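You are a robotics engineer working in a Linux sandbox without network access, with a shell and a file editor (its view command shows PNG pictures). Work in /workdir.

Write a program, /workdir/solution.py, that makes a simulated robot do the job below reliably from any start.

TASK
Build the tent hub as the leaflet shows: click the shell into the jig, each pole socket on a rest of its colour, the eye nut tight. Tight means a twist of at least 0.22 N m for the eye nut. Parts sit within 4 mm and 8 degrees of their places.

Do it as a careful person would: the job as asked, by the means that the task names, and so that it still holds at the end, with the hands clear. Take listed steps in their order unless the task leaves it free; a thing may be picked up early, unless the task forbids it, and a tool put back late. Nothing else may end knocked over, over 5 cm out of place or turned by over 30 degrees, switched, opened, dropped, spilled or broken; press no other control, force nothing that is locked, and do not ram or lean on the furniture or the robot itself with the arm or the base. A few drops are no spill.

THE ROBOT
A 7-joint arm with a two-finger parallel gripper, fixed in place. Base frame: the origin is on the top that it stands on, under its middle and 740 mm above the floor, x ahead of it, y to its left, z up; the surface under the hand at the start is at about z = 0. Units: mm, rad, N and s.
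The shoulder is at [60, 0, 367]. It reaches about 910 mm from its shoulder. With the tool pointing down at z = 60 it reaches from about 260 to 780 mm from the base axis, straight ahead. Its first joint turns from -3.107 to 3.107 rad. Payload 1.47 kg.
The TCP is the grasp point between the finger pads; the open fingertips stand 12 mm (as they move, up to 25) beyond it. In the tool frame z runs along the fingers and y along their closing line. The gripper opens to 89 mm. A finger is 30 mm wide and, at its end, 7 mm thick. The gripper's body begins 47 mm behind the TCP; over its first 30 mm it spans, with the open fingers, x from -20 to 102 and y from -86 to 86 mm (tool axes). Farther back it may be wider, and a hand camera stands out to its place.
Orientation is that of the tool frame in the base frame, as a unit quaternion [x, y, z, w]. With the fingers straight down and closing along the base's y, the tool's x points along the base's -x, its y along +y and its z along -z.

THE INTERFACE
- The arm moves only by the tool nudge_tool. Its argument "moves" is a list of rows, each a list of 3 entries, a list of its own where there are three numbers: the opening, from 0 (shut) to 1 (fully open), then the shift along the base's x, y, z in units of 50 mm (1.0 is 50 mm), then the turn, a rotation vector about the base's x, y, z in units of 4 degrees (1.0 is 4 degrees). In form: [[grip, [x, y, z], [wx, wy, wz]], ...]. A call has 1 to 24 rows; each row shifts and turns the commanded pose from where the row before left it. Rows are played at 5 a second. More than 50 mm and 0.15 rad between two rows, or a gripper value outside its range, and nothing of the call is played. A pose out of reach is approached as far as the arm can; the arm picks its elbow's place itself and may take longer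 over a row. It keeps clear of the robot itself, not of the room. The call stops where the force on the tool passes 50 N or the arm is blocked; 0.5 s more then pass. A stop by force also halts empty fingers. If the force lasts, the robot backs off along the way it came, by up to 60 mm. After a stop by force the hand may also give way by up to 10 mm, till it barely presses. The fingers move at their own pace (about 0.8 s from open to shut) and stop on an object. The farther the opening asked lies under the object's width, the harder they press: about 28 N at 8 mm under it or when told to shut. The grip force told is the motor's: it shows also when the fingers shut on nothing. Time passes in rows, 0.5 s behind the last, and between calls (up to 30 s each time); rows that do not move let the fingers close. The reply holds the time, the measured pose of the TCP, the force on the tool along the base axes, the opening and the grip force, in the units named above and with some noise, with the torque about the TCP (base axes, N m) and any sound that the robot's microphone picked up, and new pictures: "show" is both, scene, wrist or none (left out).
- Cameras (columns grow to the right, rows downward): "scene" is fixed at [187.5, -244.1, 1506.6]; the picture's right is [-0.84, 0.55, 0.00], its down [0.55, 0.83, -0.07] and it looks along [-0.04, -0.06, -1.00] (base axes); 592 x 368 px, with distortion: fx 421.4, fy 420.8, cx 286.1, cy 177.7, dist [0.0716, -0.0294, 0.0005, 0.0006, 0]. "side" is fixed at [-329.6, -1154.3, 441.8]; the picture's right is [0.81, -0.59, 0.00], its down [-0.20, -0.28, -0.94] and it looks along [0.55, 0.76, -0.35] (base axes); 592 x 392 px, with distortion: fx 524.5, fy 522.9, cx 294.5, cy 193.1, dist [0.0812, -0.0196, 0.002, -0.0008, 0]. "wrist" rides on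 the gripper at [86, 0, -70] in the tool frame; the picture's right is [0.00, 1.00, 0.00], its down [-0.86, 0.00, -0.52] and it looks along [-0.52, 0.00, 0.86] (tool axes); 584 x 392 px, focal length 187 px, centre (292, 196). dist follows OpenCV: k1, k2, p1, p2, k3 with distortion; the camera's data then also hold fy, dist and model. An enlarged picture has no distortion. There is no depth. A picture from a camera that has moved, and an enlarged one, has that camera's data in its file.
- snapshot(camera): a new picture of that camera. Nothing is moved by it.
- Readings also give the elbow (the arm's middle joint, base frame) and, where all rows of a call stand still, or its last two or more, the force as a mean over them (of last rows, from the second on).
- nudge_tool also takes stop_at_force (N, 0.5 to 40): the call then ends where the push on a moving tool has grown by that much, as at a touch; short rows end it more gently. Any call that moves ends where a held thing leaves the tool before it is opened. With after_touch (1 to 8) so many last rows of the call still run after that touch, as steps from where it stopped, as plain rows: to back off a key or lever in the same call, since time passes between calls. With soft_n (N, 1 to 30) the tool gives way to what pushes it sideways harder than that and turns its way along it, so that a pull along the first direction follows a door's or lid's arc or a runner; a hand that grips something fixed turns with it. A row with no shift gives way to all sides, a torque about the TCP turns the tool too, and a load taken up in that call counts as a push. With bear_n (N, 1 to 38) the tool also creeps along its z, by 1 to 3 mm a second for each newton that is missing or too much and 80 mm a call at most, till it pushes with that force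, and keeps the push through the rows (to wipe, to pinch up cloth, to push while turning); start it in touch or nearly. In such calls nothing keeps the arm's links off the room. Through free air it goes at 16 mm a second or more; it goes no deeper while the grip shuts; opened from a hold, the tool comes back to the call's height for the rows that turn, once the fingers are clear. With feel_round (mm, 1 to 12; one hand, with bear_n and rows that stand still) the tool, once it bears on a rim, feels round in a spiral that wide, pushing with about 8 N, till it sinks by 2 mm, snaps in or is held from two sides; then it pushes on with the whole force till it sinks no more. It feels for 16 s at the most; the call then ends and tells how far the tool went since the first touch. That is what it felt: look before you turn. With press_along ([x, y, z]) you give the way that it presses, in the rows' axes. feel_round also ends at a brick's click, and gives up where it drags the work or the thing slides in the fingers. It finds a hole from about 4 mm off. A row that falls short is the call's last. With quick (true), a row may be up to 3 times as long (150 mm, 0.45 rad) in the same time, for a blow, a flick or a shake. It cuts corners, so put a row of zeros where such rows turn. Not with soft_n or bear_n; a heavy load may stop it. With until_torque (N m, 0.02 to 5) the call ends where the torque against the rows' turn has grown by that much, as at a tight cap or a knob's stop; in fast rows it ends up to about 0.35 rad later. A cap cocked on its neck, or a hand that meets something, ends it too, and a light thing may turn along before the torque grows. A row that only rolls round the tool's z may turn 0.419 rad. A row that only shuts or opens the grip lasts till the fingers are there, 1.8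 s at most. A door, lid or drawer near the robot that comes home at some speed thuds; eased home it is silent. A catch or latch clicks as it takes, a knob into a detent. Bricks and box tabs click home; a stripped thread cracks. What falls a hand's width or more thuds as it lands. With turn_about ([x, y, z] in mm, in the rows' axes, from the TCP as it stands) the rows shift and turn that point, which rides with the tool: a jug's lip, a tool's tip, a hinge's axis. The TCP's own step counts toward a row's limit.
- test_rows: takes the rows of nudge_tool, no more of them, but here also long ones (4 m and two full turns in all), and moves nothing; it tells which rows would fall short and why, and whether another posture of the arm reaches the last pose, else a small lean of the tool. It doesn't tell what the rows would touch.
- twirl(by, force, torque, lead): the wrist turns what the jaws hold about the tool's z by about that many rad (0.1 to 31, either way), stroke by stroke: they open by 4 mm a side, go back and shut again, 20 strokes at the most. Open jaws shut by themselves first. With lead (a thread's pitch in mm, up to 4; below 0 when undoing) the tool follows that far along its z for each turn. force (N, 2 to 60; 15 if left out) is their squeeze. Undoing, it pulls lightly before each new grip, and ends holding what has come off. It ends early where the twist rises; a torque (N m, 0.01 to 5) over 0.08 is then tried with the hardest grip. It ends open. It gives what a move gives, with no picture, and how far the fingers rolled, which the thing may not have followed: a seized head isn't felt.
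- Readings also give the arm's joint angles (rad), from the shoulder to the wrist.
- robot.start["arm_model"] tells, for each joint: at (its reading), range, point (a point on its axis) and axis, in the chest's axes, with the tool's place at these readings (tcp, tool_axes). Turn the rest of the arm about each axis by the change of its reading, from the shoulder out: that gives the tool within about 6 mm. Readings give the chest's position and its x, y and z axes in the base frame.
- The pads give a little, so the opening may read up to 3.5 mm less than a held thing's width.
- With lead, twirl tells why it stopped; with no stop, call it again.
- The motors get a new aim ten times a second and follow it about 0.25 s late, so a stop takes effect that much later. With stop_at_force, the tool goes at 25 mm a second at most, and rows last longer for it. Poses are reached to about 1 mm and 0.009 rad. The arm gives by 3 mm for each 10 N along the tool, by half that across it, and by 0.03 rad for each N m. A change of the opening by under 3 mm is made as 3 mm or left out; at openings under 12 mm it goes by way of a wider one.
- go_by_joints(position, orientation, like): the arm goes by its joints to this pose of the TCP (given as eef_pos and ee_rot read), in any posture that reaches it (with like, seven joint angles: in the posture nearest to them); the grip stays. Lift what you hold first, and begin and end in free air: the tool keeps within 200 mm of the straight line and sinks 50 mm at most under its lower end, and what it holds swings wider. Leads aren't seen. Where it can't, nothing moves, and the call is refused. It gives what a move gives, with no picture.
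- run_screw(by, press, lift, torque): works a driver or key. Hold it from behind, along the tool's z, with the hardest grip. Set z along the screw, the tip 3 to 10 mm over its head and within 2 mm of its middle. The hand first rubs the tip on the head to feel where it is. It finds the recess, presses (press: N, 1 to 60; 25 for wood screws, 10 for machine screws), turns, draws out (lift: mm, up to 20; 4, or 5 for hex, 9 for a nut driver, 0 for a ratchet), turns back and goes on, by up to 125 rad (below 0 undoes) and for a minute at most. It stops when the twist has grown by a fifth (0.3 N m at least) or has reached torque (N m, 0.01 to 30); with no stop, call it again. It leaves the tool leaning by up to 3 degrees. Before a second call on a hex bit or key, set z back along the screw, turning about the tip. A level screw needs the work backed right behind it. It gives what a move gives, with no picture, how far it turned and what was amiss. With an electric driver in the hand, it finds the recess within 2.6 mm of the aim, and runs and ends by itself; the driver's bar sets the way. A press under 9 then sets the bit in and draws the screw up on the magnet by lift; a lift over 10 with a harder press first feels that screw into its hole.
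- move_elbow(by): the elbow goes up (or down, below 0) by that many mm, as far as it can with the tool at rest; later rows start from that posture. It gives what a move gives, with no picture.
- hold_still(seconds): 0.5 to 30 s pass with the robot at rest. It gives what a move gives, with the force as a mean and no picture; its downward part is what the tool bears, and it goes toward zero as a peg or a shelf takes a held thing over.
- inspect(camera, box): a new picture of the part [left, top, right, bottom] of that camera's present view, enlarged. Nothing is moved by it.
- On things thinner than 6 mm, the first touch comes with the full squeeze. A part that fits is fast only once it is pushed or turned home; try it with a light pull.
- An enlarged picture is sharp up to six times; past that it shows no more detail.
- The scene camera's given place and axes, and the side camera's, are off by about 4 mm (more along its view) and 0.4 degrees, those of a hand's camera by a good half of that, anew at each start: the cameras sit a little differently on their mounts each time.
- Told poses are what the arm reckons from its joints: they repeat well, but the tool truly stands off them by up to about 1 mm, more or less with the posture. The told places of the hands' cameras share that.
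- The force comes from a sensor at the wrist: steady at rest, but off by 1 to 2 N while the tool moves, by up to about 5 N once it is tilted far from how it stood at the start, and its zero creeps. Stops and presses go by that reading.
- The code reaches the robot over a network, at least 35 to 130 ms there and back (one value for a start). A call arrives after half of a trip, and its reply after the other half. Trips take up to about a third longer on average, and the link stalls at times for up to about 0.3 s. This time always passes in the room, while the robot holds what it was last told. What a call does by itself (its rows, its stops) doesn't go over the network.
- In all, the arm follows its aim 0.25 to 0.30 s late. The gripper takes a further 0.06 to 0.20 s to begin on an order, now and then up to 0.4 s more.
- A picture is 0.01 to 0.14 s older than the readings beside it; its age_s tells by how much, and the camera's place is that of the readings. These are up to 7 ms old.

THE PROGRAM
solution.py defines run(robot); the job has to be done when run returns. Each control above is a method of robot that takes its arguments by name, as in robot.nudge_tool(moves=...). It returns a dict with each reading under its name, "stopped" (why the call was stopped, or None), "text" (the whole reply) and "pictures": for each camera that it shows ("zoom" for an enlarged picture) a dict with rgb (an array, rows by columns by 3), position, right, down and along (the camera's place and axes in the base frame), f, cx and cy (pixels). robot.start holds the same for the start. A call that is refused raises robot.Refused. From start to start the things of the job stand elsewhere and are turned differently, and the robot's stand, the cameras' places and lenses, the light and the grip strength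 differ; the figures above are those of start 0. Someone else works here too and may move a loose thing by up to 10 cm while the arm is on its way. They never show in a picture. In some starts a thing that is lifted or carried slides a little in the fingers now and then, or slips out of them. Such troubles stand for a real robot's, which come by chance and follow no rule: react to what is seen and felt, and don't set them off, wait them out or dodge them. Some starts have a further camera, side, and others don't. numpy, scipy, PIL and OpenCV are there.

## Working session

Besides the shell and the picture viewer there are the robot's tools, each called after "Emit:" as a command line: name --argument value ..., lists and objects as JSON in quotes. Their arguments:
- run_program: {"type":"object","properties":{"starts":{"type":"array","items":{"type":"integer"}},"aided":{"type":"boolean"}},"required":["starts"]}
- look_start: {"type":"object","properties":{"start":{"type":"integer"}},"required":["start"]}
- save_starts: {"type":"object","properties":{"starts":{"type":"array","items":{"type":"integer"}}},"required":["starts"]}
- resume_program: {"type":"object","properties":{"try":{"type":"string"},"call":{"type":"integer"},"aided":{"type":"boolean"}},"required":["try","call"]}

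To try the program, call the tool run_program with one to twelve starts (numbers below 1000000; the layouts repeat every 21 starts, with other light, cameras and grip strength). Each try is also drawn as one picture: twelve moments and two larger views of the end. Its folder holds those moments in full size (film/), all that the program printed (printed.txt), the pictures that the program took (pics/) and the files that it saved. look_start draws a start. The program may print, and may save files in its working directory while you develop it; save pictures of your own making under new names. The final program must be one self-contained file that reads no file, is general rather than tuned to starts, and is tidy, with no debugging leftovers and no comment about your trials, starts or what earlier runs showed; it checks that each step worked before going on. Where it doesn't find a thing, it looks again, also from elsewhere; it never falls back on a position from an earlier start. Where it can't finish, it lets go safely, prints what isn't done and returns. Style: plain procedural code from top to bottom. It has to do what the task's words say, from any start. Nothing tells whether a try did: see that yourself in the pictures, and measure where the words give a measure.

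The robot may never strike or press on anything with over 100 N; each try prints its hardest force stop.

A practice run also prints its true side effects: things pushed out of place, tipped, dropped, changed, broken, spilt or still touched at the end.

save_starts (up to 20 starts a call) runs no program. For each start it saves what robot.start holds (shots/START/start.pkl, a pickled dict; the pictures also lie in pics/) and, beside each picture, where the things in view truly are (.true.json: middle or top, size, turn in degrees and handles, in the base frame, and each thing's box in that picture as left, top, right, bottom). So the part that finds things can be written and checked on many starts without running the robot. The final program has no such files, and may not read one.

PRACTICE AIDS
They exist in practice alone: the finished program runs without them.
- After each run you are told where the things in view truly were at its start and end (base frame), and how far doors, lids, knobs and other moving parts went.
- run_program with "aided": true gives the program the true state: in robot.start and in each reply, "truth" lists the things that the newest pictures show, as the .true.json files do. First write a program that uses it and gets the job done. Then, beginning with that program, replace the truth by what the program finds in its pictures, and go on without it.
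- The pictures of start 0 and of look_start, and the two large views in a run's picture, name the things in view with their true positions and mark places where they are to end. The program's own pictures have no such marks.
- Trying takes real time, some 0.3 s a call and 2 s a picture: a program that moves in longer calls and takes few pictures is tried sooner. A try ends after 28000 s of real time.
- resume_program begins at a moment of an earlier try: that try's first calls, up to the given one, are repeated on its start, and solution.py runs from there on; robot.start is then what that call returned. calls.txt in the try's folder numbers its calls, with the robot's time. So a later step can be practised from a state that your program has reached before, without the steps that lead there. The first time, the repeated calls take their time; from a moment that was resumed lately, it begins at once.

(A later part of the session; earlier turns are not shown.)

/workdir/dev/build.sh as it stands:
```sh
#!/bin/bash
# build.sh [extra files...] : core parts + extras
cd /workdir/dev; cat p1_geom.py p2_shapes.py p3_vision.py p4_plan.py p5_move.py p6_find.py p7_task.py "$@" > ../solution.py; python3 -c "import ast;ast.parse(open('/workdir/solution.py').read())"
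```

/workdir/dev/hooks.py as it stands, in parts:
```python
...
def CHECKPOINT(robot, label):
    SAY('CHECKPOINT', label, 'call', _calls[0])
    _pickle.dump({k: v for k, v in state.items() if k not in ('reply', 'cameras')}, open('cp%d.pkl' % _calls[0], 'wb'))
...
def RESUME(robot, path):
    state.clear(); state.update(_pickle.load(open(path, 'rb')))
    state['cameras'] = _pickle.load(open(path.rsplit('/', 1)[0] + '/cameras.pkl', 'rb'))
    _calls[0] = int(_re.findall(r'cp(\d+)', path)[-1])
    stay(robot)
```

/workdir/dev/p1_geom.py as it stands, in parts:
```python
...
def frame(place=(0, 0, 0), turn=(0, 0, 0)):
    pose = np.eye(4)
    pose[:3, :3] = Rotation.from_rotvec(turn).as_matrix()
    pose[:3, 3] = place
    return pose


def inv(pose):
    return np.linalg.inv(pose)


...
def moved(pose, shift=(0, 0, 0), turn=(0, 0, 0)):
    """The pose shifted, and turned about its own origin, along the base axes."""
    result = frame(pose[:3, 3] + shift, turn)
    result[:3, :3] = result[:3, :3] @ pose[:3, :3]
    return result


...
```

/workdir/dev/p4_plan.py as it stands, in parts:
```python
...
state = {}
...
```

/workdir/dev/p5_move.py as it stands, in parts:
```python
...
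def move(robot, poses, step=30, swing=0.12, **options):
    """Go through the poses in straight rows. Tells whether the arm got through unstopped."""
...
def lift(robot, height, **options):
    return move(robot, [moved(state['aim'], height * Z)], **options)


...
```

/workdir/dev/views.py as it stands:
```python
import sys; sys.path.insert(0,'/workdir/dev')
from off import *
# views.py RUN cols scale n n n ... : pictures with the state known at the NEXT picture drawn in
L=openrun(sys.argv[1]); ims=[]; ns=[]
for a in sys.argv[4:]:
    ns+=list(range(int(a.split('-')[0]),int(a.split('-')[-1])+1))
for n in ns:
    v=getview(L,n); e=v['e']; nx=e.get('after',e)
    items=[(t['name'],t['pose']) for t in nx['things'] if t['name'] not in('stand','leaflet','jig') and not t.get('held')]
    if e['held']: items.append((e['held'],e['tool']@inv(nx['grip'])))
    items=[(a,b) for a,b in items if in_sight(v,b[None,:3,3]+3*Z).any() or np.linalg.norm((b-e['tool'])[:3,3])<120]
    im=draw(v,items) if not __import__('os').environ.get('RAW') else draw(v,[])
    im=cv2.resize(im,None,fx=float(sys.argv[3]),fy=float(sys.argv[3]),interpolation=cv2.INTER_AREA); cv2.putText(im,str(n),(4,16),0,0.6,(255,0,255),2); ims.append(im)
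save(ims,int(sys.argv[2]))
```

Emit:
resume_program --try "018_start1" --call 275

```text
start 1: the program ran to its end; ended at 540 s after 17 calls; force stops 0; side effects: hub nut is still touched; picture: runs/019_start1/film.png
truly, at the start (base frame, mm): buffer ring middle [621.0, -496.0, 9.0], turned -28.0 degrees; blue pole socket middle [130.0, 288.0, 9.0], turned 5.0 degrees; blue pole socket middle [316.0, -130.0, 9.0], turned 90.0 degrees; blue pole socket middle [288.0, 154.0, 17.0], turned -135.0 degrees; blue pole socket middle [267.0, -65.0, 9.0], turned 170.0 degrees; red pole socket middle [238.0, 160.0, 17.0], turned 45.0 degrees; red pole socket middle [468.0, 85.0, 9.0], turned 23.0 degrees; hub cover middle [697.0, -178.0, 9.0], turned -77.0 degrees; thick washer middle [836.0, -228.0, 4.0], turned -169.0 degrees; hub shell middle [376.0, -263.0, 33.0], turned -16.0 degrees; eye nut middle [672.0, -342.0, 9.0], turned -102.0 degrees; socket rest middle [283.0, 120.0, 9.0], turned -45.0 degrees; leaflet middle [699.0, 105.0, 133.0], turned -44.0 degrees
truly, at the end (base frame, mm): blue pole socket middle [537.0, -126.0, 27.0], turned -45.0 degrees; blue pole socket middle [439.0, -29.0, 27.0], turned 135.0 degrees; blue pole socket middle [555.0, -59.0, 27.0], turned 15.0 degrees; blue pole socket middle [506.0, -10.0, 27.0], turned 74.0 degrees; red pole socket middle [422.0, -96.0, 27.0], turned -164.0 degrees; red pole socket middle [471.0, -144.0, 27.0], turned -105.0 degrees; hub cover middle [488.0, -77.0, 46.0], turned -77.0 degrees; thick washer middle [487.0, -77.0, 59.0], turned -169.0 degrees; hub shell middle [488.0, -77.0, 40.0], turned 15.0 degrees; eye nut middle [488.0, -76.0, 96.0], turned -94.0 degrees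; leaflet middle [699.0, 105.0, 133.0], turned -44.0 degrees; socket rest middle [283.0, 120.0, 9.0], turned -45.0 degrees
```

```bash
cd /workdir; cat runs/019_start1/trace.txt | cut -c1-400;  python3 dev/views.py 019 2 1 0-3
```

```text
276 nudge 1  t500 [ 568.7 -328.7   81.7] F [0.0, 0.0, -1.0] T 0.0 w 7.9 27.6   mean force: [0.01, 0.04, -0.9]
277 go_by   t504 [488.5 -77.  165.8] F [0.2, 0.1, -1.0] T 0.01 w 7.9 27.4 [-0.2   0.15  0.02  2.39 -0.03  0.58 -2.51]  
278 picture 0 wrist zoom 3.6
  > examine_held eye nut True [ 1.   0.1 45.9] change [-0.   0.1 -0. ] turn [-0. -0. -0.] q [0.56 0.56 0.55] (0.1s)
279 go_by   t506 [488.6 -77.2 165.6] F [0.2, -0.1, -0.9] T 0.0 w 7.9 27.6 [-0.2   0.15  0.02  2.39 -0.03  0.58 -2.51]  
280 picture 1 wrist zoom 3.6
  > examine_held eye nut True [ 1.   0.2 45.9] change [-0.  0. -0.] turn [-0. -0. -0.] q [0.56 0.56 0.56] (0.1s)
281 nudge 1  t507 [488.6 -77.2 165.6] F [0.2, 0.0, -1.0] T 0.0 w 7.9 27.6   
282 nudge 5 {'stop_at_force': 8} t509 [488.3 -77.8 119.2] F [0.0, 0.1, -0.8] T 0.0 w 7.9 28.1   
283 nudge 7 {'stop_at_force': 4} t511 [488.1 -77.9 115.5] F [-0.2, -0.2, 0.3] T 0.0 w 7.9 27.9  stopped in row 5: the force on the tool changed by as much a 
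  > set_down left 8.2 part [488.3 -78.9  69.6] tilt 0.3 yaw 135.1 target [488.7 -78.9  61.4] tilt 0.0 yaw 135.2 (0.0s)
CHECKPOINT touch call 283
284 nudge 2 {'bear_n': 8, 'feel_round': 3} t528 [488.2 -76.8 116.5] F [-2.3, -3.5, 8.0] T 0.02 w 7.9 27.8   mean force: [-1.44, 0.83, 7.09] | the tool went since the first touch: [0.0, 0.9, 0.9] | heard: pop
LEFT 9.162906024241344 [488.5 -78.2  70.6] tilt 0.3 yaw 133.8
285 picture 2 wrist zoom 3.6
  > examine_held eye nut True [ 1.1  0.2 46. ] change [0.1 0.  0. ] turn [-0.1  0.  -0.1] q [0.59 0.59 0.57] (0.1s)
286 nudge 6 {'bear_n': 5} t530 [488.4 -76.3 116.6] F [0.1, -3.4, 3.0] T 0.02 w 7.9 27.7   
LEFT 9.228976870982073 [488.5 -78.1  70.6] tilt 0.7 yaw 89.5 -1.703
287 nudge 6 {'bear_n': 5} t532 [488.3 -76.7 116.3] F [-2.3, -4.3, 4.3] T 0.03 w 7.9 27.4   
LEFT 8.926109694701914 [488.2 -78.3  70.3] tilt 0.5 yaw 43.7 -0.983
288 nudge 6 {'bear_n': 5} t534 [488.2 -76.8 116.1] F [-2.2, -4.0, 4.6] T 0.03 w 7.9 27.6   
LEFT 8.724847693538798 [488.  -78.3  70.1] tilt 0.5 yaw -2.4 -0.276
289 nudge 6 {'bear_n': 5} t536 [488.3 -76.8 116. ] F [-1.5, -2.5, 4.2] T 0.03 w 7.9 28.1   
LEFT 8.623436807293267 [488.2 -78.1  70. ] tilt 0.4 yaw -48.2 0.421
290 nudge 6 {'bear_n': 5} t538 [488.3 -76.9 115.7] F [-1.9, -3.1, 4.9] T 0.03 w 7.9 28.2   
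LEFT 8.323605867586359 [488.2 -78.2  69.7] tilt 0.5 yaw -94.0 1.129
CHECKPOINT turned call 290
291 nudge 6 {'stop_at_force': 4} t540 [487.9 -76.1 116. ] F [-0.2, -2.9, -0.3] T 0.01 w 7.9 28.6  stopped in row 6: the force on the tool changed by as much a 
292 picture 3 wrist zoom 3.6
  > examine_held eye nut True [ 1.2  0.2 46. ] change [0.1 0.  0. ] turn [-0.1  0.1 -0. ] q [0.59 0.61 0.57] (0.1s)
```

View /workdir/pics/a.png

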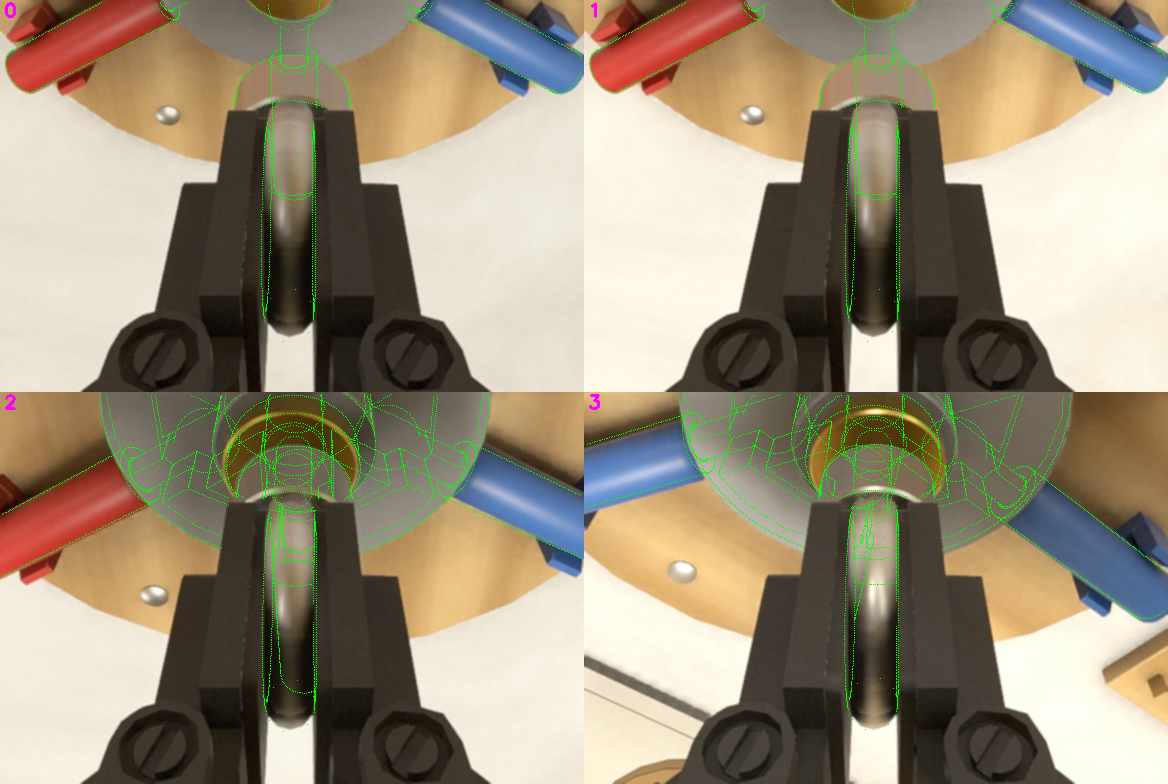

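```bash
cd /workdir; cat > dev/x8.py <<'EOF'

def turn_by(robot, angle, axis_point, step=0.4, lead=1.25, **options):
    count=int(np.ceil(abs(angle)/step))
    poses=[frame(axis_point+lead*a/2/np.pi*Z,a*Z)@frame(-axis_point)@state['aim'] for a in np.linspace(0,angle,count+1)[1:]]
    return move(robot,poses,swing=0.419,**options)
def run(robot):
    RESUME(robot,'/workdir/runs/019_start1/cp283.pkl')
    lift(robot,-1)
    c=(state['aim']@inv(state['grip']))[:3,3]
    turn_by(robot,-3,c,step=0.14)
    CHECKPOINT(robot,'turned')
    lift(robot,1)
    base=state['aim']
    def popped(): return 'pop' in state['reply']['text']
    for way in (Y,X,Z):
        for i in range(1,16):
            move(robot,[moved(base,i*0.7*way)])
            if popped(): break
        move(robot,[base])
        lift(robot,-14,step=1,stop_at_force=28)
        move(robot,[moved(base,(state['tool']-base)[2,3]*Z)]); base=state['aim']
EOF
dev/build.sh x8.py hooks.py
```

```text
(no output)
```

Emit:
resume_program --try "019_start1" --call 283

```text
start 1: the program ran to its end; ended at 567 s after 51 calls; force stops 0; side effects: hub nut is still touched; picture: runs/020_start1/film.png
truly, at the start (base frame, mm): buffer ring middle [621.0, -496.0, 9.0], turned -28.0 degrees; blue pole socket middle [130.0, 288.0, 9.0], turned 5.0 degrees; blue pole socket middle [316.0, -130.0, 9.0], turned 90.0 degrees; blue pole socket middle [288.0, 154.0, 17.0], turned -135.0 degrees; blue pole socket middle [267.0, -65.0, 9.0], turned 170.0 degrees; red pole socket middle [238.0, 160.0, 17.0], turned 45.0 degrees; red pole socket middle [468.0, 85.0, 9.0], turned 23.0 degrees; hub cover middle [697.0, -178.0, 9.0], turned -77.0 degrees; thick washer middle [836.0, -228.0, 4.0],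 turned -169.0 degrees; hub shell middle [376.0, -263.0, 33.0], turned -16.0 degrees; eye nut middle [672.0, -342.0, 9.0], turned -102.0 degrees; socket rest middle [283.0, 120.0, 9.0], turned -45.0 degrees; leaflet middle [699.0, 105.0, 133.0], turned -44.0 degrees
truly, at the end (base frame, mm): blue pole socket middle [537.0, -126.0, 27.0], turned -45.0 degrees; blue pole socket middle [439.0, -29.0, 27.0], turned 135.0 degrees; blue pole socket middle [554.0, -59.0, 27.0], turned 15.0 degrees; blue pole socket middle [506.0, -10.0, 27.0], turned 74.0 degrees; red pole socket middle [422.0, -96.0, 27.0], turned -165.0 degrees; red pole socket middle [470.0, -145.0, 27.0], turned -105.0 degrees; hub cover middle [488.0, -77.0, 46.0], turned -77.0 degrees; thick washer middle [488.0, -78.0, 59.0], turned -169.0 degrees; hub shell middle [488.0, -78.0, 39.0], turned 15.0 degrees; eye nut middle [488.0, -78.0, 96.0], turned -37.0 degrees; leaflet middle [699.0, 105.0, 133.0], turned -44.0 degrees; socket rest middle [283.0, 120.0, 9.0], turned -45.0 degrees
```

```bash
cd /workdir; cat runs/020_start1/trace.txt | cut -c1-200
```

```text
284 nudge 1  t512 [488.3 -77.9 115.4] F [0.1, -0.2, 0.2] T 0.0 w 7.9 28.3   mean force: [-0.04, -0.14, 0.28]
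285 nudge 1  t513 [488.3 -77.9 115.4] F [-0.9, 0.0, 2.5] T 0.01 w 7.9 27.9   
286 nudge 22  t518 [488.2 -77.5 114.9] F [0.0, 0.4, 0.1] T 0.01 w 7.9 27.9   
CHECKPOINT turned call 286
287 nudge 1  t519 [488.1 -77.5 114.9] F [1.1, 0.0, -3.0] T -0.01 w 7.9 27.5   
288 nudge 1  t520 [488.2 -77.4 114.9] F [-0.2, -2.1, -2.9] T 0.02 w 7.9 28.3   
289 nudge 1  t520 [488.2 -77.4 114.9] F [-0.9, -3.6, -2.8] T 0.03 w 7.9 27.6   
290 nudge 1  t521 [488.2 -77.4 114.9] F [-0.9, -3.7, -2.6] T 0.03 w 7.9 28.3   
291 nudge 1  t522 [488.2 -77.3 114.9] F [0.2, -5.7, -3.5] T 0.03 w 7.9 28.2   
292 nudge 1  t523 [488.1 -77.3 114.9] F [0.3, -5.6, -3.5] T 0.03 w 7.9 27.9   
293 nudge 1  t524 [488.2 -77.3 114.9] F [-0.5, -7.0, -3.4] T 0.03 w 7.9 28.2   
294 nudge 1  t525 [488.2 -77.3 114.9] F [-1.1, -8.4, -3.0] T 0.04 w 7.9 27.8   
295 nudge 1  t526 [488.7 -75.7 116.5] F [-1.3, -5.5, 1.2] T 0.03 w 7.9 27.6   heard: pop
296 nudge 1  t527 [488.5 -77.3 116. ] F [-1.0, -0.8, 2.0] T -0.01 w 7.9 28.0   
297 nudge 14 {'stop_at_force': 28} t530 [489.  -77.7 116. ] F [-1.0, -0.6, 2.8] T 0.0 w 7.9 27.5  stopped in row 13: the force on the tool changed by as much  
298 nudge 1  t531 [488.5 -77.4 115.9] F [-0.7, -0.5, 2.5] T 0.0 w 7.9 28.2   
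299 nudge 1  t532 [488.8 -77.5 115.9] F [-1.2, -0.4, 3.5] T 0.0 w 7.9 28.0   
300 nudge 1  t532 [489.4 -77.7 116.1] F [-2.3, -0.1, 4.3] T 0.0 w 7.9 28.2   
301 nudge 1  t533 [489.4 -77.8 116.1] F [-2.3, 0.0, 4.3] T 0.0 w 7.9 27.7   
302 nudge 1  t534 [489.8 -77.6 116.1] F [-3.3, -0.7, 4.6] T 0.0 w 7.9 28.0   
303 nudge 1  t535 [490.4 -77.8 116. ] F [-4.8, -0.2, 5.3] T 0.0 w 7.9 27.8   
304 nudge 1  t536 [490.6 -77.8 116. ] F [-5.5, -0.1, 5.7] T 0.0 w 7.9 27.8   
305 nudge 1  t537 [490.7 -77.8 116. ] F [-5.6, 0.0, 5.7] T 0.0 w 7.9 28.0   
306 nudge 1  t538 [491.3 -77.9 116.1] F [-6.4, 0.5, 6.6] T 0.0 w 7.9 28.1   
307 nudge 1  t539 [491.5 -77.9 116.1] F [-6.8, 0.6, 6.8] T 0.0 w 7.9 28.1   
308 nudge 1  t540 [491.6 -77.7 116.1] F [-7.7, -0.4, 7.3] T 0.02 w 7.9 28.1   
309 nudge 1  t540 [491.8 -77.9 116. ] F [-8.8, -0.2, 8.3] T 0.02 w 7.9 27.8   
310 nudge 1  t541 [491.9 -77.9 116. ] F [-9.1, -0.2, 8.3] T 0.01 w 7.9 27.8   
311 nudge 1  t542 [492.2 -78.2 116.1] F [-10.5, 0.2, 9.4] T 0.01 w 7.9 27.9   
312 nudge 1  t543 [492.5 -78.  116.4] F [-11.8, -0.6, 9.8] T 0.02 w 7.9 28.5   
313 nudge 1  t544 [493.  -78.2 116.6] F [-13.3, -0.1, 10.9] T 0.01 w 7.9 28.1   
314 nudge 1  t545 [489.1 -77.9 115.8] F [-0.1, -0.4, 2.1] T 0.0 w 7.9 28.3   
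315 nudge 14 {'stop_at_force': 28} t548 [488.9 -77.7 115.8] F [-1.2, -0.1, 3.8] T -0.01 w 7.9 27.7  stopped in row 14: the force on the tool changed by as much  
316 nudge 1  t549 [488.6 -77.6 115.7] F [-0.1, -0.3, 3.0] T -0.02 w 7.9 27.9   
317 nudge 1  t550 [488.  -77.5 115.7] F [1.5, -0.8, -0.1] T -0.01 w 7.9 27.9   
318 nudge 1  t551 [488.1 -77.7 115.8] F [1.7, -0.7, -2.5] T -0.02 w 7.9 27.6   
319 nudge 1  t552 [488.2 -77.8 115.9] F [1.3, -0.6, -2.8] T -0.02 w 7.9 28.2   
320 nudge 1  t552 [488.1 -77.6 116.6] F [2.2, -1.4, -4.8] T -0.02 w 7.9 27.9   
321 nudge 1  t553 [488.3 -77.9 117.1] F [1.7, -0.8, -4.8] T -0.02 w 7.9 28.2   
322 nudge 1  t554 [488.3 -78.2 117.6] F [1.3, -0.6, -4.5] T -0.01 w 7.9 28.1   
323 nudge 1  t555 [488.1 -78.  118.7] F [1.7, -0.7, -4.8] T -0.02 w 7.9 27.9   
324 nudge 1  t556 [488.2 -78.1 119.2] F [1.6, -0.4, -5.0] T -0.01 w 7.9 27.5   
325 nudge 1  t557 [487.9 -78.1 119.9] F [0.5, -0.1, -4.2] T 0.0 w 7.9 28.2   
326 nudge 1  t558 [488.  -77.8 121.3] F [0.2, 0.1, -4.3] T 0.0 w 7.9 27.9   
327 nudge 1  t559 [487.7 -78.1 121.8] F [0.3, 0.1, -4.4] T 0.0 w 7.9 28.2   
328 nudge 1  t559 [487.7 -78.  121.8] F [0.1, 0.2, -4.1] T 0.0 w 7.9 27.4   
329 nudge 1  t560 [487.7 -77.8 122.5] F [0.3, 0.4, -4.3] T 0.01 w 7.9 28.0   
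330 nudge 1  t561 [487.5 -77.9 123.2] F [0.2, 0.2, -4.4] T 0.0 w 7.9 28.0   
331 nudge 1  t562 [487.5 -78.  124.2] F [0.3, 0.2, -4.3] T 0.0 w 7.9 27.7   
332 nudge 1  t563 [488.4 -77.8 115.7] F [-0.9, 0.2, 2.6] T -0.01 w 7.9 28.2   
333 nudge 14 {'stop_at_force': 28} t566 [488.8 -77.8 115.7] F [-1.0, 0.0, 3.6] T -0.01 w 7.9 27.7  stopped in row 13: the force on the tool changed by as much  
334 nudge 1  t567 [488.5 -77.6 115.7] F [0.2, -0.1, 2.6] T 0.0 w 7.9 27.9   
```

```bash
cd /workdir; wc -l dev/*.py; cat dev/build.sh
```

```text
    39 dev/base0.py
    24 dev/e1.py
    11 dev/e2.py
    40 dev/e3.py
    31 dev/e4.py
    88 dev/hooks.py
    69 dev/meas.py
    19 dev/mont.py
    19 dev/off.py
   156 dev/p1_geom.py
    97 dev/p2_shapes.py
   214 dev/p3_vision.py
   331 dev/p4_plan.py
    96 dev/p5_move.py
   237 dev/p6_find.py
   237 dev/p7_task.py
     2 dev/sub.py
    44 dev/t_plan.py
     9 dev/tr.py
     9 dev/truth.py
    45 dev/util.py
    14 dev/views.py
    42 dev/x1.py
    19 dev/x2.py
    15 dev/x3.py
    37 dev/x4.py
    14 dev/x5.py
    12 dev/x6.py
    27 dev/x7.py
    21 dev/x8.py
  2018 total
#!/bin/bash
# build.sh [extra files...] : core parts + extras
cd /workdir/dev; cat p1_geom.py p2_shapes.py p3_vision.py p4_plan.py p5_move.py p6_find.py p7_task.py "$@" > ../solution.py; python3 -c "import ast;ast.parse(open('/workdir/solution.py').read())"
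```

```bash
cd /workdir/dev; cat p1_geom.py p2_shapes.py p5_move.py
```

```text
from itertools import product

import cv2
import numpy as np
from scipy.spatial import ConvexHull
from scipy.spatial.transform import Rotation

X, Y, Z = np.eye(3)
DEG = np.pi / 180


# ---------------------------------------------------------------- poses (4 x 4, mm)

def frame(place=(0, 0, 0), turn=(0, 0, 0)):
    pose = np.eye(4)
    pose[:3, :3] = Rotation.from_rotvec(turn).as_matrix()
    pose[:3, 3] = place
    return pose


def inv(pose):
    return np.linalg.inv(pose)


def put(pose, points):
    return np.asarray(points, float) @ pose[:3, :3].T + pose[:3, 3]


def unit(v):
    return v / (np.linalg.norm(v, axis=-1, keepdims=True) + 1e-12)


def moved(pose, shift=(0, 0, 0), turn=(0, 0, 0)):
    """The pose shifted, and turned about its own origin, along the base axes."""
    result = frame(pose[:3, 3] + shift, turn)
    result[:3, :3] = result[:3, :3] @ pose[:3, :3]
    return result


def gap(start, end):
    """The shift and the rotation vector from one pose to another."""
    return end[:3, 3] - start[:3, 3], Rotation.from_matrix(end[:3, :3] @ start[:3, :3].T).as_rotvec()


def heading(v):
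    return np.arctan2(v[1], v[0])


def around(angle):
    angle = np.asarray(angle, float)
    return np.stack([np.cos(angle), np.sin(angle), 0 * angle], -1)


# ---------------------------------------------------------------- shapes: lists of convex solids

def solid(points, **curves):
    hull = ConvexHull(points)
    return dict(faces=np.unique(hull.equations.round(5), axis=0), corners=hull.points[hull.vertices], **curves)


def block(points):
    hull = ConvexHull(points)
    lines = [hull.points[np.intersect1d(hull.simplices[i], hull.simplices[j])]
             for i, others in enumerate(hull.neighbors) for j in others
             if i < j and hull.equations[i, :3] @ hull.equations[j, :3] < 0.9]
    return solid(points, lines=lines)


def box(xs, ys, zs, pose=np.eye(4)):
    return block(put(pose, [(x, y, z) for x in xs for y in ys for z in zs]))


def prism(half, zs, angle):
    """An upright prism, mirrored about its x axis and turned by the angle."""
    return block(put(frame(turn=angle * Z), [(x, s * y, z) for x, y in half for s in (-1, 1) for z in zs]))


def tube(radius, low, high, hole=0):
    rim = radius * around(np.arange(24) * 15 * DEG)
    rims = [(r, z) for r in (radius, hole) if r for z in (low, high)]
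    return solid(np.vstack([rim + low * Z, rim + high * Z]), rims=rims, side=(radius, low, high))


def ball(radius, z):
    points = [np.cos(a) * around(b) + np.sin(a) * Z for a in np.arange(-75, 76, 30) * DEG for b in np.arange(8) * 45 * DEG]
    return solid(radius * np.array(points) + z * Z, ball=(radius, z))


def hoop(radius, wire, z):
    rim = (radius + wire) * around(np.arange(12) * 30 * DEG)[:, [0, 2, 1]] + z * Z
    return solid(np.vstack([rim - wire * Y, rim + wire * Y]), hoop=(radius, wire, z))


def depth(shape, points):
    """How far the points lie outside the shape (below 0: inside)."""
    return np.min([(points @ s['faces'][:, :3].T + s['faces'][:, 3]).max(-1) for s in shape], axis=0)


def hidden(shape, points, eye):
    """Which points the shape hides from the eye."""
    result = np.zeros(len(points), bool)
    for s in shape:
        if 'hoop' in s:
            continue
        near = points @ s['faces'][:, :3].T + s['faces'][:, 3] + 0.15
        rate = (eye - points) @ s['faces'][:, :3].T + 1e-9
        cross = -near / rate
        result |= np.where(rate < 0, cross, 0).max(1).clip(0) < np.where(rate > 0, cross, 1).min(1).clip(None, 1)
    return result


def outline(shape, eye, step):
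    """Points and directions along the edges and contours that the eye sees, in the shape's axes."""
    points, ways = [], []

    def line(a, b):
        count = int(np.linalg.norm(b - a) / step)
        points.append(a + np.outer((np.arange(count) + 0.5) / max(count, 1), b - a))
        ways.append(np.tile(unit(b - a), (count, 1)))

    def circle(radius, u, v):
        angles = np.linspace(0, 2 * np.pi, max(8, int(2 * np.pi * radius / step)), endpoint=False)[:, None]
        return radius * (np.cos(angles) * u + np.sin(angles) * v), np.cos(angles) * v - np.sin(angles) * u

    for s in shape:
        for a, b in s.get('lines', []):
            line(a, b)
        for radius, z in s.get('rims', []):
            rim, way = circle(radius, X, Y)
            points.append(rim + z * Z)
            ways.append(way)
        for centre, u, v in s.get('ovals', []):
            rim, way = circle(np.linalg.norm(u), unit(u), v / np.linalg.norm(u))
            points.append(rim + centre)
            ways.append(unit(way))
        if 'side' in s and np.hypot(*eye[:2]) > 1.5 * s['side'][0]:
            radius, low, high = s['side']
            for sign in (-1, 1):
                foot = radius * around(heading(eye) + sign * np.arccos(radius / np.hypot(*eye[:2])))
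                line(foot + low * Z, foot + high * Z)
        if 'ball' in s:
            radius, z = s['ball']
            sight = unit(eye - z * Z)
            u = unit(np.cross(sight, Z))
            rim, way = circle(radius, u, np.cross(sight, u))
            points.append(rim + z * Z)
            ways.append(way)
        if 'hoop' in s:
            radius, wire, z = s['hoop']
            rim, way = circle(radius, X, Z)
            for sign in (-1, 1):
                points.append(rim + z * Z + sign * wire * unit(np.cross(way, eye - rim - z * Z)))
                ways.append(way)
    points, ways = np.vstack(points), np.vstack(ways)
    seen = ~hidden(shape, points, eye)
    return points[seen], ways[seen]


# ---------------------------------------------------------------- the things of the job

SIXTHS = np.arange(6) * 60 * DEG


def jig_shape():
    rim = 124 * around((np.arange(24) + 0.5) * 15 * DEG)
    shape = [block(np.vstack([rim, rim + 12 * Z]))]
    recess = 17.9 * around((np.arange(7) + 0.5) * 60 * DEG) + 12 * Z
    shape[0]['lines'] += [recess[i:i + 2] for i in range(6)]
    prong = [(15.4, 16.3), (9.8, 16.3), (9.8, 24), (12.4, 28.4), (15.4, 28.4)]
    for angle in SIXTHS:
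        turn = frame(turn=angle * Z)
        shape.append(box((98.3, 110.2), (-15.4, 15.4), (12, 16.3), turn))
        shape += [block(put(turn, [(x, side * y, z) for x in (98.3, 110.2) for y, z in prong])) for side in (-1, 1)]
    return shape


def shell_shape():
    shape = [tube(17, 0, 10), tube(47.6, 10, 14), tube(6.9, 14, 49.5), tube(4, 49.5, 65.5)]
    for angle in SIXTHS + 30 * DEG:
        shape.append(prism([(35.9, 14), (43.8, 18.5), (47.2, 6.6)], (14, 32), angle))
        shape.append(prism([(19.8, 0), (35.6, 9.1)], (14, 29.2), angle))
    return shape


def leaflet_shape():
    """The leaning panel with its round drawings, its prop, and the wall behind it."""
    lean = frame(2 * Z, -29.7 * DEG * X)
    panel = box((-210.5, 210.5), (0, 3), (0, 304), lean)
    panel['lines'] = [line for line in panel['lines'] if put(inv(lean), line)[:, 1].max() < 1]
    panel['ovals'] = [(put(lean, [x, 0, z]), wide * X, high * lean[:3, 2]) for x, z, wide, high in (
        (-151, 228, 45.5, 32.5), (-50.5, 219.5, 42.5, 30), (-50.5, 235, 16, 14), (50.5, 211, 27.5, 23),
        (151, 219.5, 42.5, 30), (-151.5, 127, 35.5, 25), (-101.5, 50, 51, 36.5), (101, 47.5, 34.5, 34.5))]
    return [panel, solid([(x, y, z) for x in (-210, 210) for y, z in ((8, 0), (193, 0), (150, 255))]),
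            solid(list(product((-500, 500), (200, 300), (0, 700))))]


def board_shape():
    pegs = [box((x - 1.5, x + 1.5), (y - 3, y + 3), (8, 17))
            for y in (-17, 39) for nest in np.arange(-2.5, 3) * 41 for x in (nest - 11.2, nest + 11.2)]
    return [box((-122, 122), (-56, 56), (0, 8))] + pegs


def spots(radius, z):
    return radius * around(np.arange(12) * 30 * DEG + 0.2) + z * Z


def model(shape, painted, size, repeat=0, lying=np.eye(4)):
    """A thing's shape, points that show its colour, its radius, the turn after which it looks
    the same (0: any), and its pose when it lies on the table at the origin."""
    return dict(shape=shape, painted=painted, size=size, repeat=repeat * DEG, lying=lying)


SOCKET = model([tube(8.7, -16.7, 49, 5.5), tube(5, -40.2, -16.7), ball(9, -40.2)],
               5 * around(np.arange(12) * 1.1) + np.outer(np.linspace(-10, 44, 12), Z), 49, 360, frame(9 * Z, 90 * DEG * Y))
MODELS = {
    'jig': model(jig_shape(), spots(80, 12), 124, 60),
    'leaflet': model(leaflet_shape(), np.zeros((0, 3)), 260, 360),
    'socket rest': model(board_shape(), np.array([(x, y, 8) for x in (-105, -35, 35, 105) for y in (-40, 0, 48)]), 134, 180),
    'shell': model(shell_shape(), spots(30, 25), 48, 60),
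    'cover': model([tube(48.1, 0, 3.7), tube(19, 3.7, 17.2, 7.5)], spots(36, 4), 48),
    'buffer ring': model([tube(18, 0, 16.3, 7.5)], spots(13, 16), 18),
    'red socket': SOCKET,
    'blue socket': SOCKET,
    'washer': model([tube(14.9, 0, 7.7, 4.5)], spots(10, 8), 15),
    'eye nut': model([tube(12, 0, 15), hoop(15.4, 4, 32)], spots(15.4, 0)[:, [0, 2, 1]] + 32 * Z, 27, 360,
                     frame([0, 25, 15], 104 * DEG * X)),
    'stand': model([box((-141, 137), (-130, 222), (68, 101)), tube(110, 0, 68), box((-10, 125), (-65, 65), (101, 400)),
                    box((-140, -60), (130, 210), (101, 1200))], np.zeros((0, 3)), 260),
}


def corners_of(name):
    return np.vstack([np.vstack([s['corners'], s['corners'].mean(0)]) for s in MODELS[name]['shape']])


def fingertip(width):
    """How far the fingertips stand beyond the TCP at this opening."""
    return np.sqrt(55 ** 2 - (width / 2 - 9) ** 2) - 29.7


def hand_shape(width):
    """The camera, the body, its plug, the flange, and three pieces for each finger."""
    tip, inner = fingertip(width), width / 2
    shape = [box((75, 108), (-14, 14), (-103, -66)),
             block([(s * x, t * y, z) for s in (-1, 1) for t in (-1, 1) for x, y, z in ((22, 52, -43), (39, 47, -150))]),
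             box((-59, -30), (-16, 16), (-128, -84)), box((-42, 42), (-50, 50), (-200, -150))]
    for side in (-1, 1):
        shape += [box((-15.5, 15.5), (side * inner, side * (inner + 7)), (tip - 46, tip)),
                  box((-10, 10), (side * (inner + 7), side * (inner + 13)), (tip - 56, tip - 12)),
                  block([(x, side * y, z) for x in (-10, 10) for y, z in (
                      (inner + 8, tip - 41), (inner + 18, tip - 43), (inner + 50, tip - 75), (inner + 5, tip - 70),
                      (50, -100))])]
    return shape


# ---------------------------------------------------------------- moving and looking

WRIST_CAMERA = (85.7, 0, -69.8)


def note(reply):
    tool = frame(reply['eef_pos'] + state['bias'], Rotation.from_quat(reply['ee_rot']).as_rotvec())
    state.update(reply=reply, tool=tool, joints=np.array(reply['joint angles']), width=reply['gripper_width'])
    if reply['stopped']:
        state['aim'] = tool
    return reply


def move(robot, poses, step=30, swing=0.12, **options):
    """Go through the poses in straight rows. Tells whether the arm got through unstopped."""
    rows = []
    for pose in poses:
        shift, turn = gap(state['aim'], pose)
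        count = int(np.ceil(max(np.linalg.norm(shift) / step, np.linalg.norm(turn) / swing) - 1e-3))
        rows += [[state['opening'] / 89, (shift / count / 50).tolist(), (turn / count / 4 / DEG).tolist()] for _ in range(count)]
        state['aim'] = pose
    return not any(note(robot.nudge_tool(moves=rows[i:i + 24], **options))['stopped'] for i in range(0, len(rows), 24))


def stay(robot, count=1, **options):
    return note(robot.nudge_tool(moves=[[state['opening'] / 89, [0, 0, 0], [0, 0, 0]]] * count, **options))


def set_opening(robot, opening):
    state['opening'] = float(np.clip(opening, 0, 89))
    stay(robot)


def lift(robot, height, **options):
    return move(robot, [moved(state['aim'], height * Z)], **options)


def settle(robot, pose, point):
    """Correct small lags of the joints, so that the point, which rides with the tool, is over its place."""
    local = put(inv(pose), point)
    for _ in range(3):
        miss = point - put(state['tool'], local)
        if np.hypot(*miss[:2]) < 0.5 or not move(robot, [moved(state['aim'], 0.6 * miss * [1, 1, 0])]):
            return


def travel(robot, goal, joints=None):
    """Go to the goal round everything that is known. Tells whether the tool got there."""
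    held = state['held']
    load = put(inv(state['grip']), corners_of(held['name'])) if held else np.zeros((1, 3))
    way = route(goal, postures(goal[None])[0][0] if joints is None else joints, load)
    if way is None:
        state['refused'].append(goal)
        return False
    up, legs, down = way
    if np.abs(up[-1] - state['tool']).max() > 2 and not move(robot, up):
        return False
    for pose, angles in legs:
        try:
            note(robot.go_by_joints(position=(pose[:3, 3] - state['bias']).tolist(), like=angles.tolist(),
                                    orientation=Rotation.from_matrix(pose[:3, :3]).as_quat().tolist()))
        except robot.Refused:
            state['refused'].append(goal)
            return False
        if state['reply']['stopped']:
            return False
        state['aim'] = pose
    return move(robot, down)


def camera_view(camera):
    """Where a camera is now, as a view without a picture."""
    picture = state['cameras'][camera]
    pose = state['tool'] @ state['mount'] if camera == 'wrist' else axes_of(picture)
    return dict(pose=pose @ state['fix'][camera], f=picture['f'], centre=np.array([picture['cx'], picture['cy']]),
                size=np.array(picture['rgb'].shape[1::-1]), screens=[])


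def take(robot, camera, centre, zoom):
    """An enlarged view round a pixel of the camera."""
    size = camera_view(camera)['size']
    half = size / 2 / np.clip(zoom, 1, 6)
    centre = np.clip(centre, half, size - half)
    picture = robot.inspect(camera=camera, box=np.round([*(centre - half), *(centre + half)]).tolist())['pictures']['zoom']
    screens = [(MODELS[t['name']]['shape'], t['pose']) for t in things_named('leaflet') + things_named('stand')]
    return view_of(picture, axes_of(picture) @ state['fix'][camera], screens + [(hand_shape(state['width'])[1:], state['tool'])])


def look(robot, points, margin, camera='wrist'):
    """A view that holds the points and a margin round them."""
    whole = camera_view(camera)
    pixels = project(whole, points)
    span = np.ptp(pixels, axis=0) + 2 * margin / pixel_size(whole, points.mean(0))
    return take(robot, camera, (pixels.min(0) + pixels.max(0)) / 2, (whole['size'] / span).min())
```

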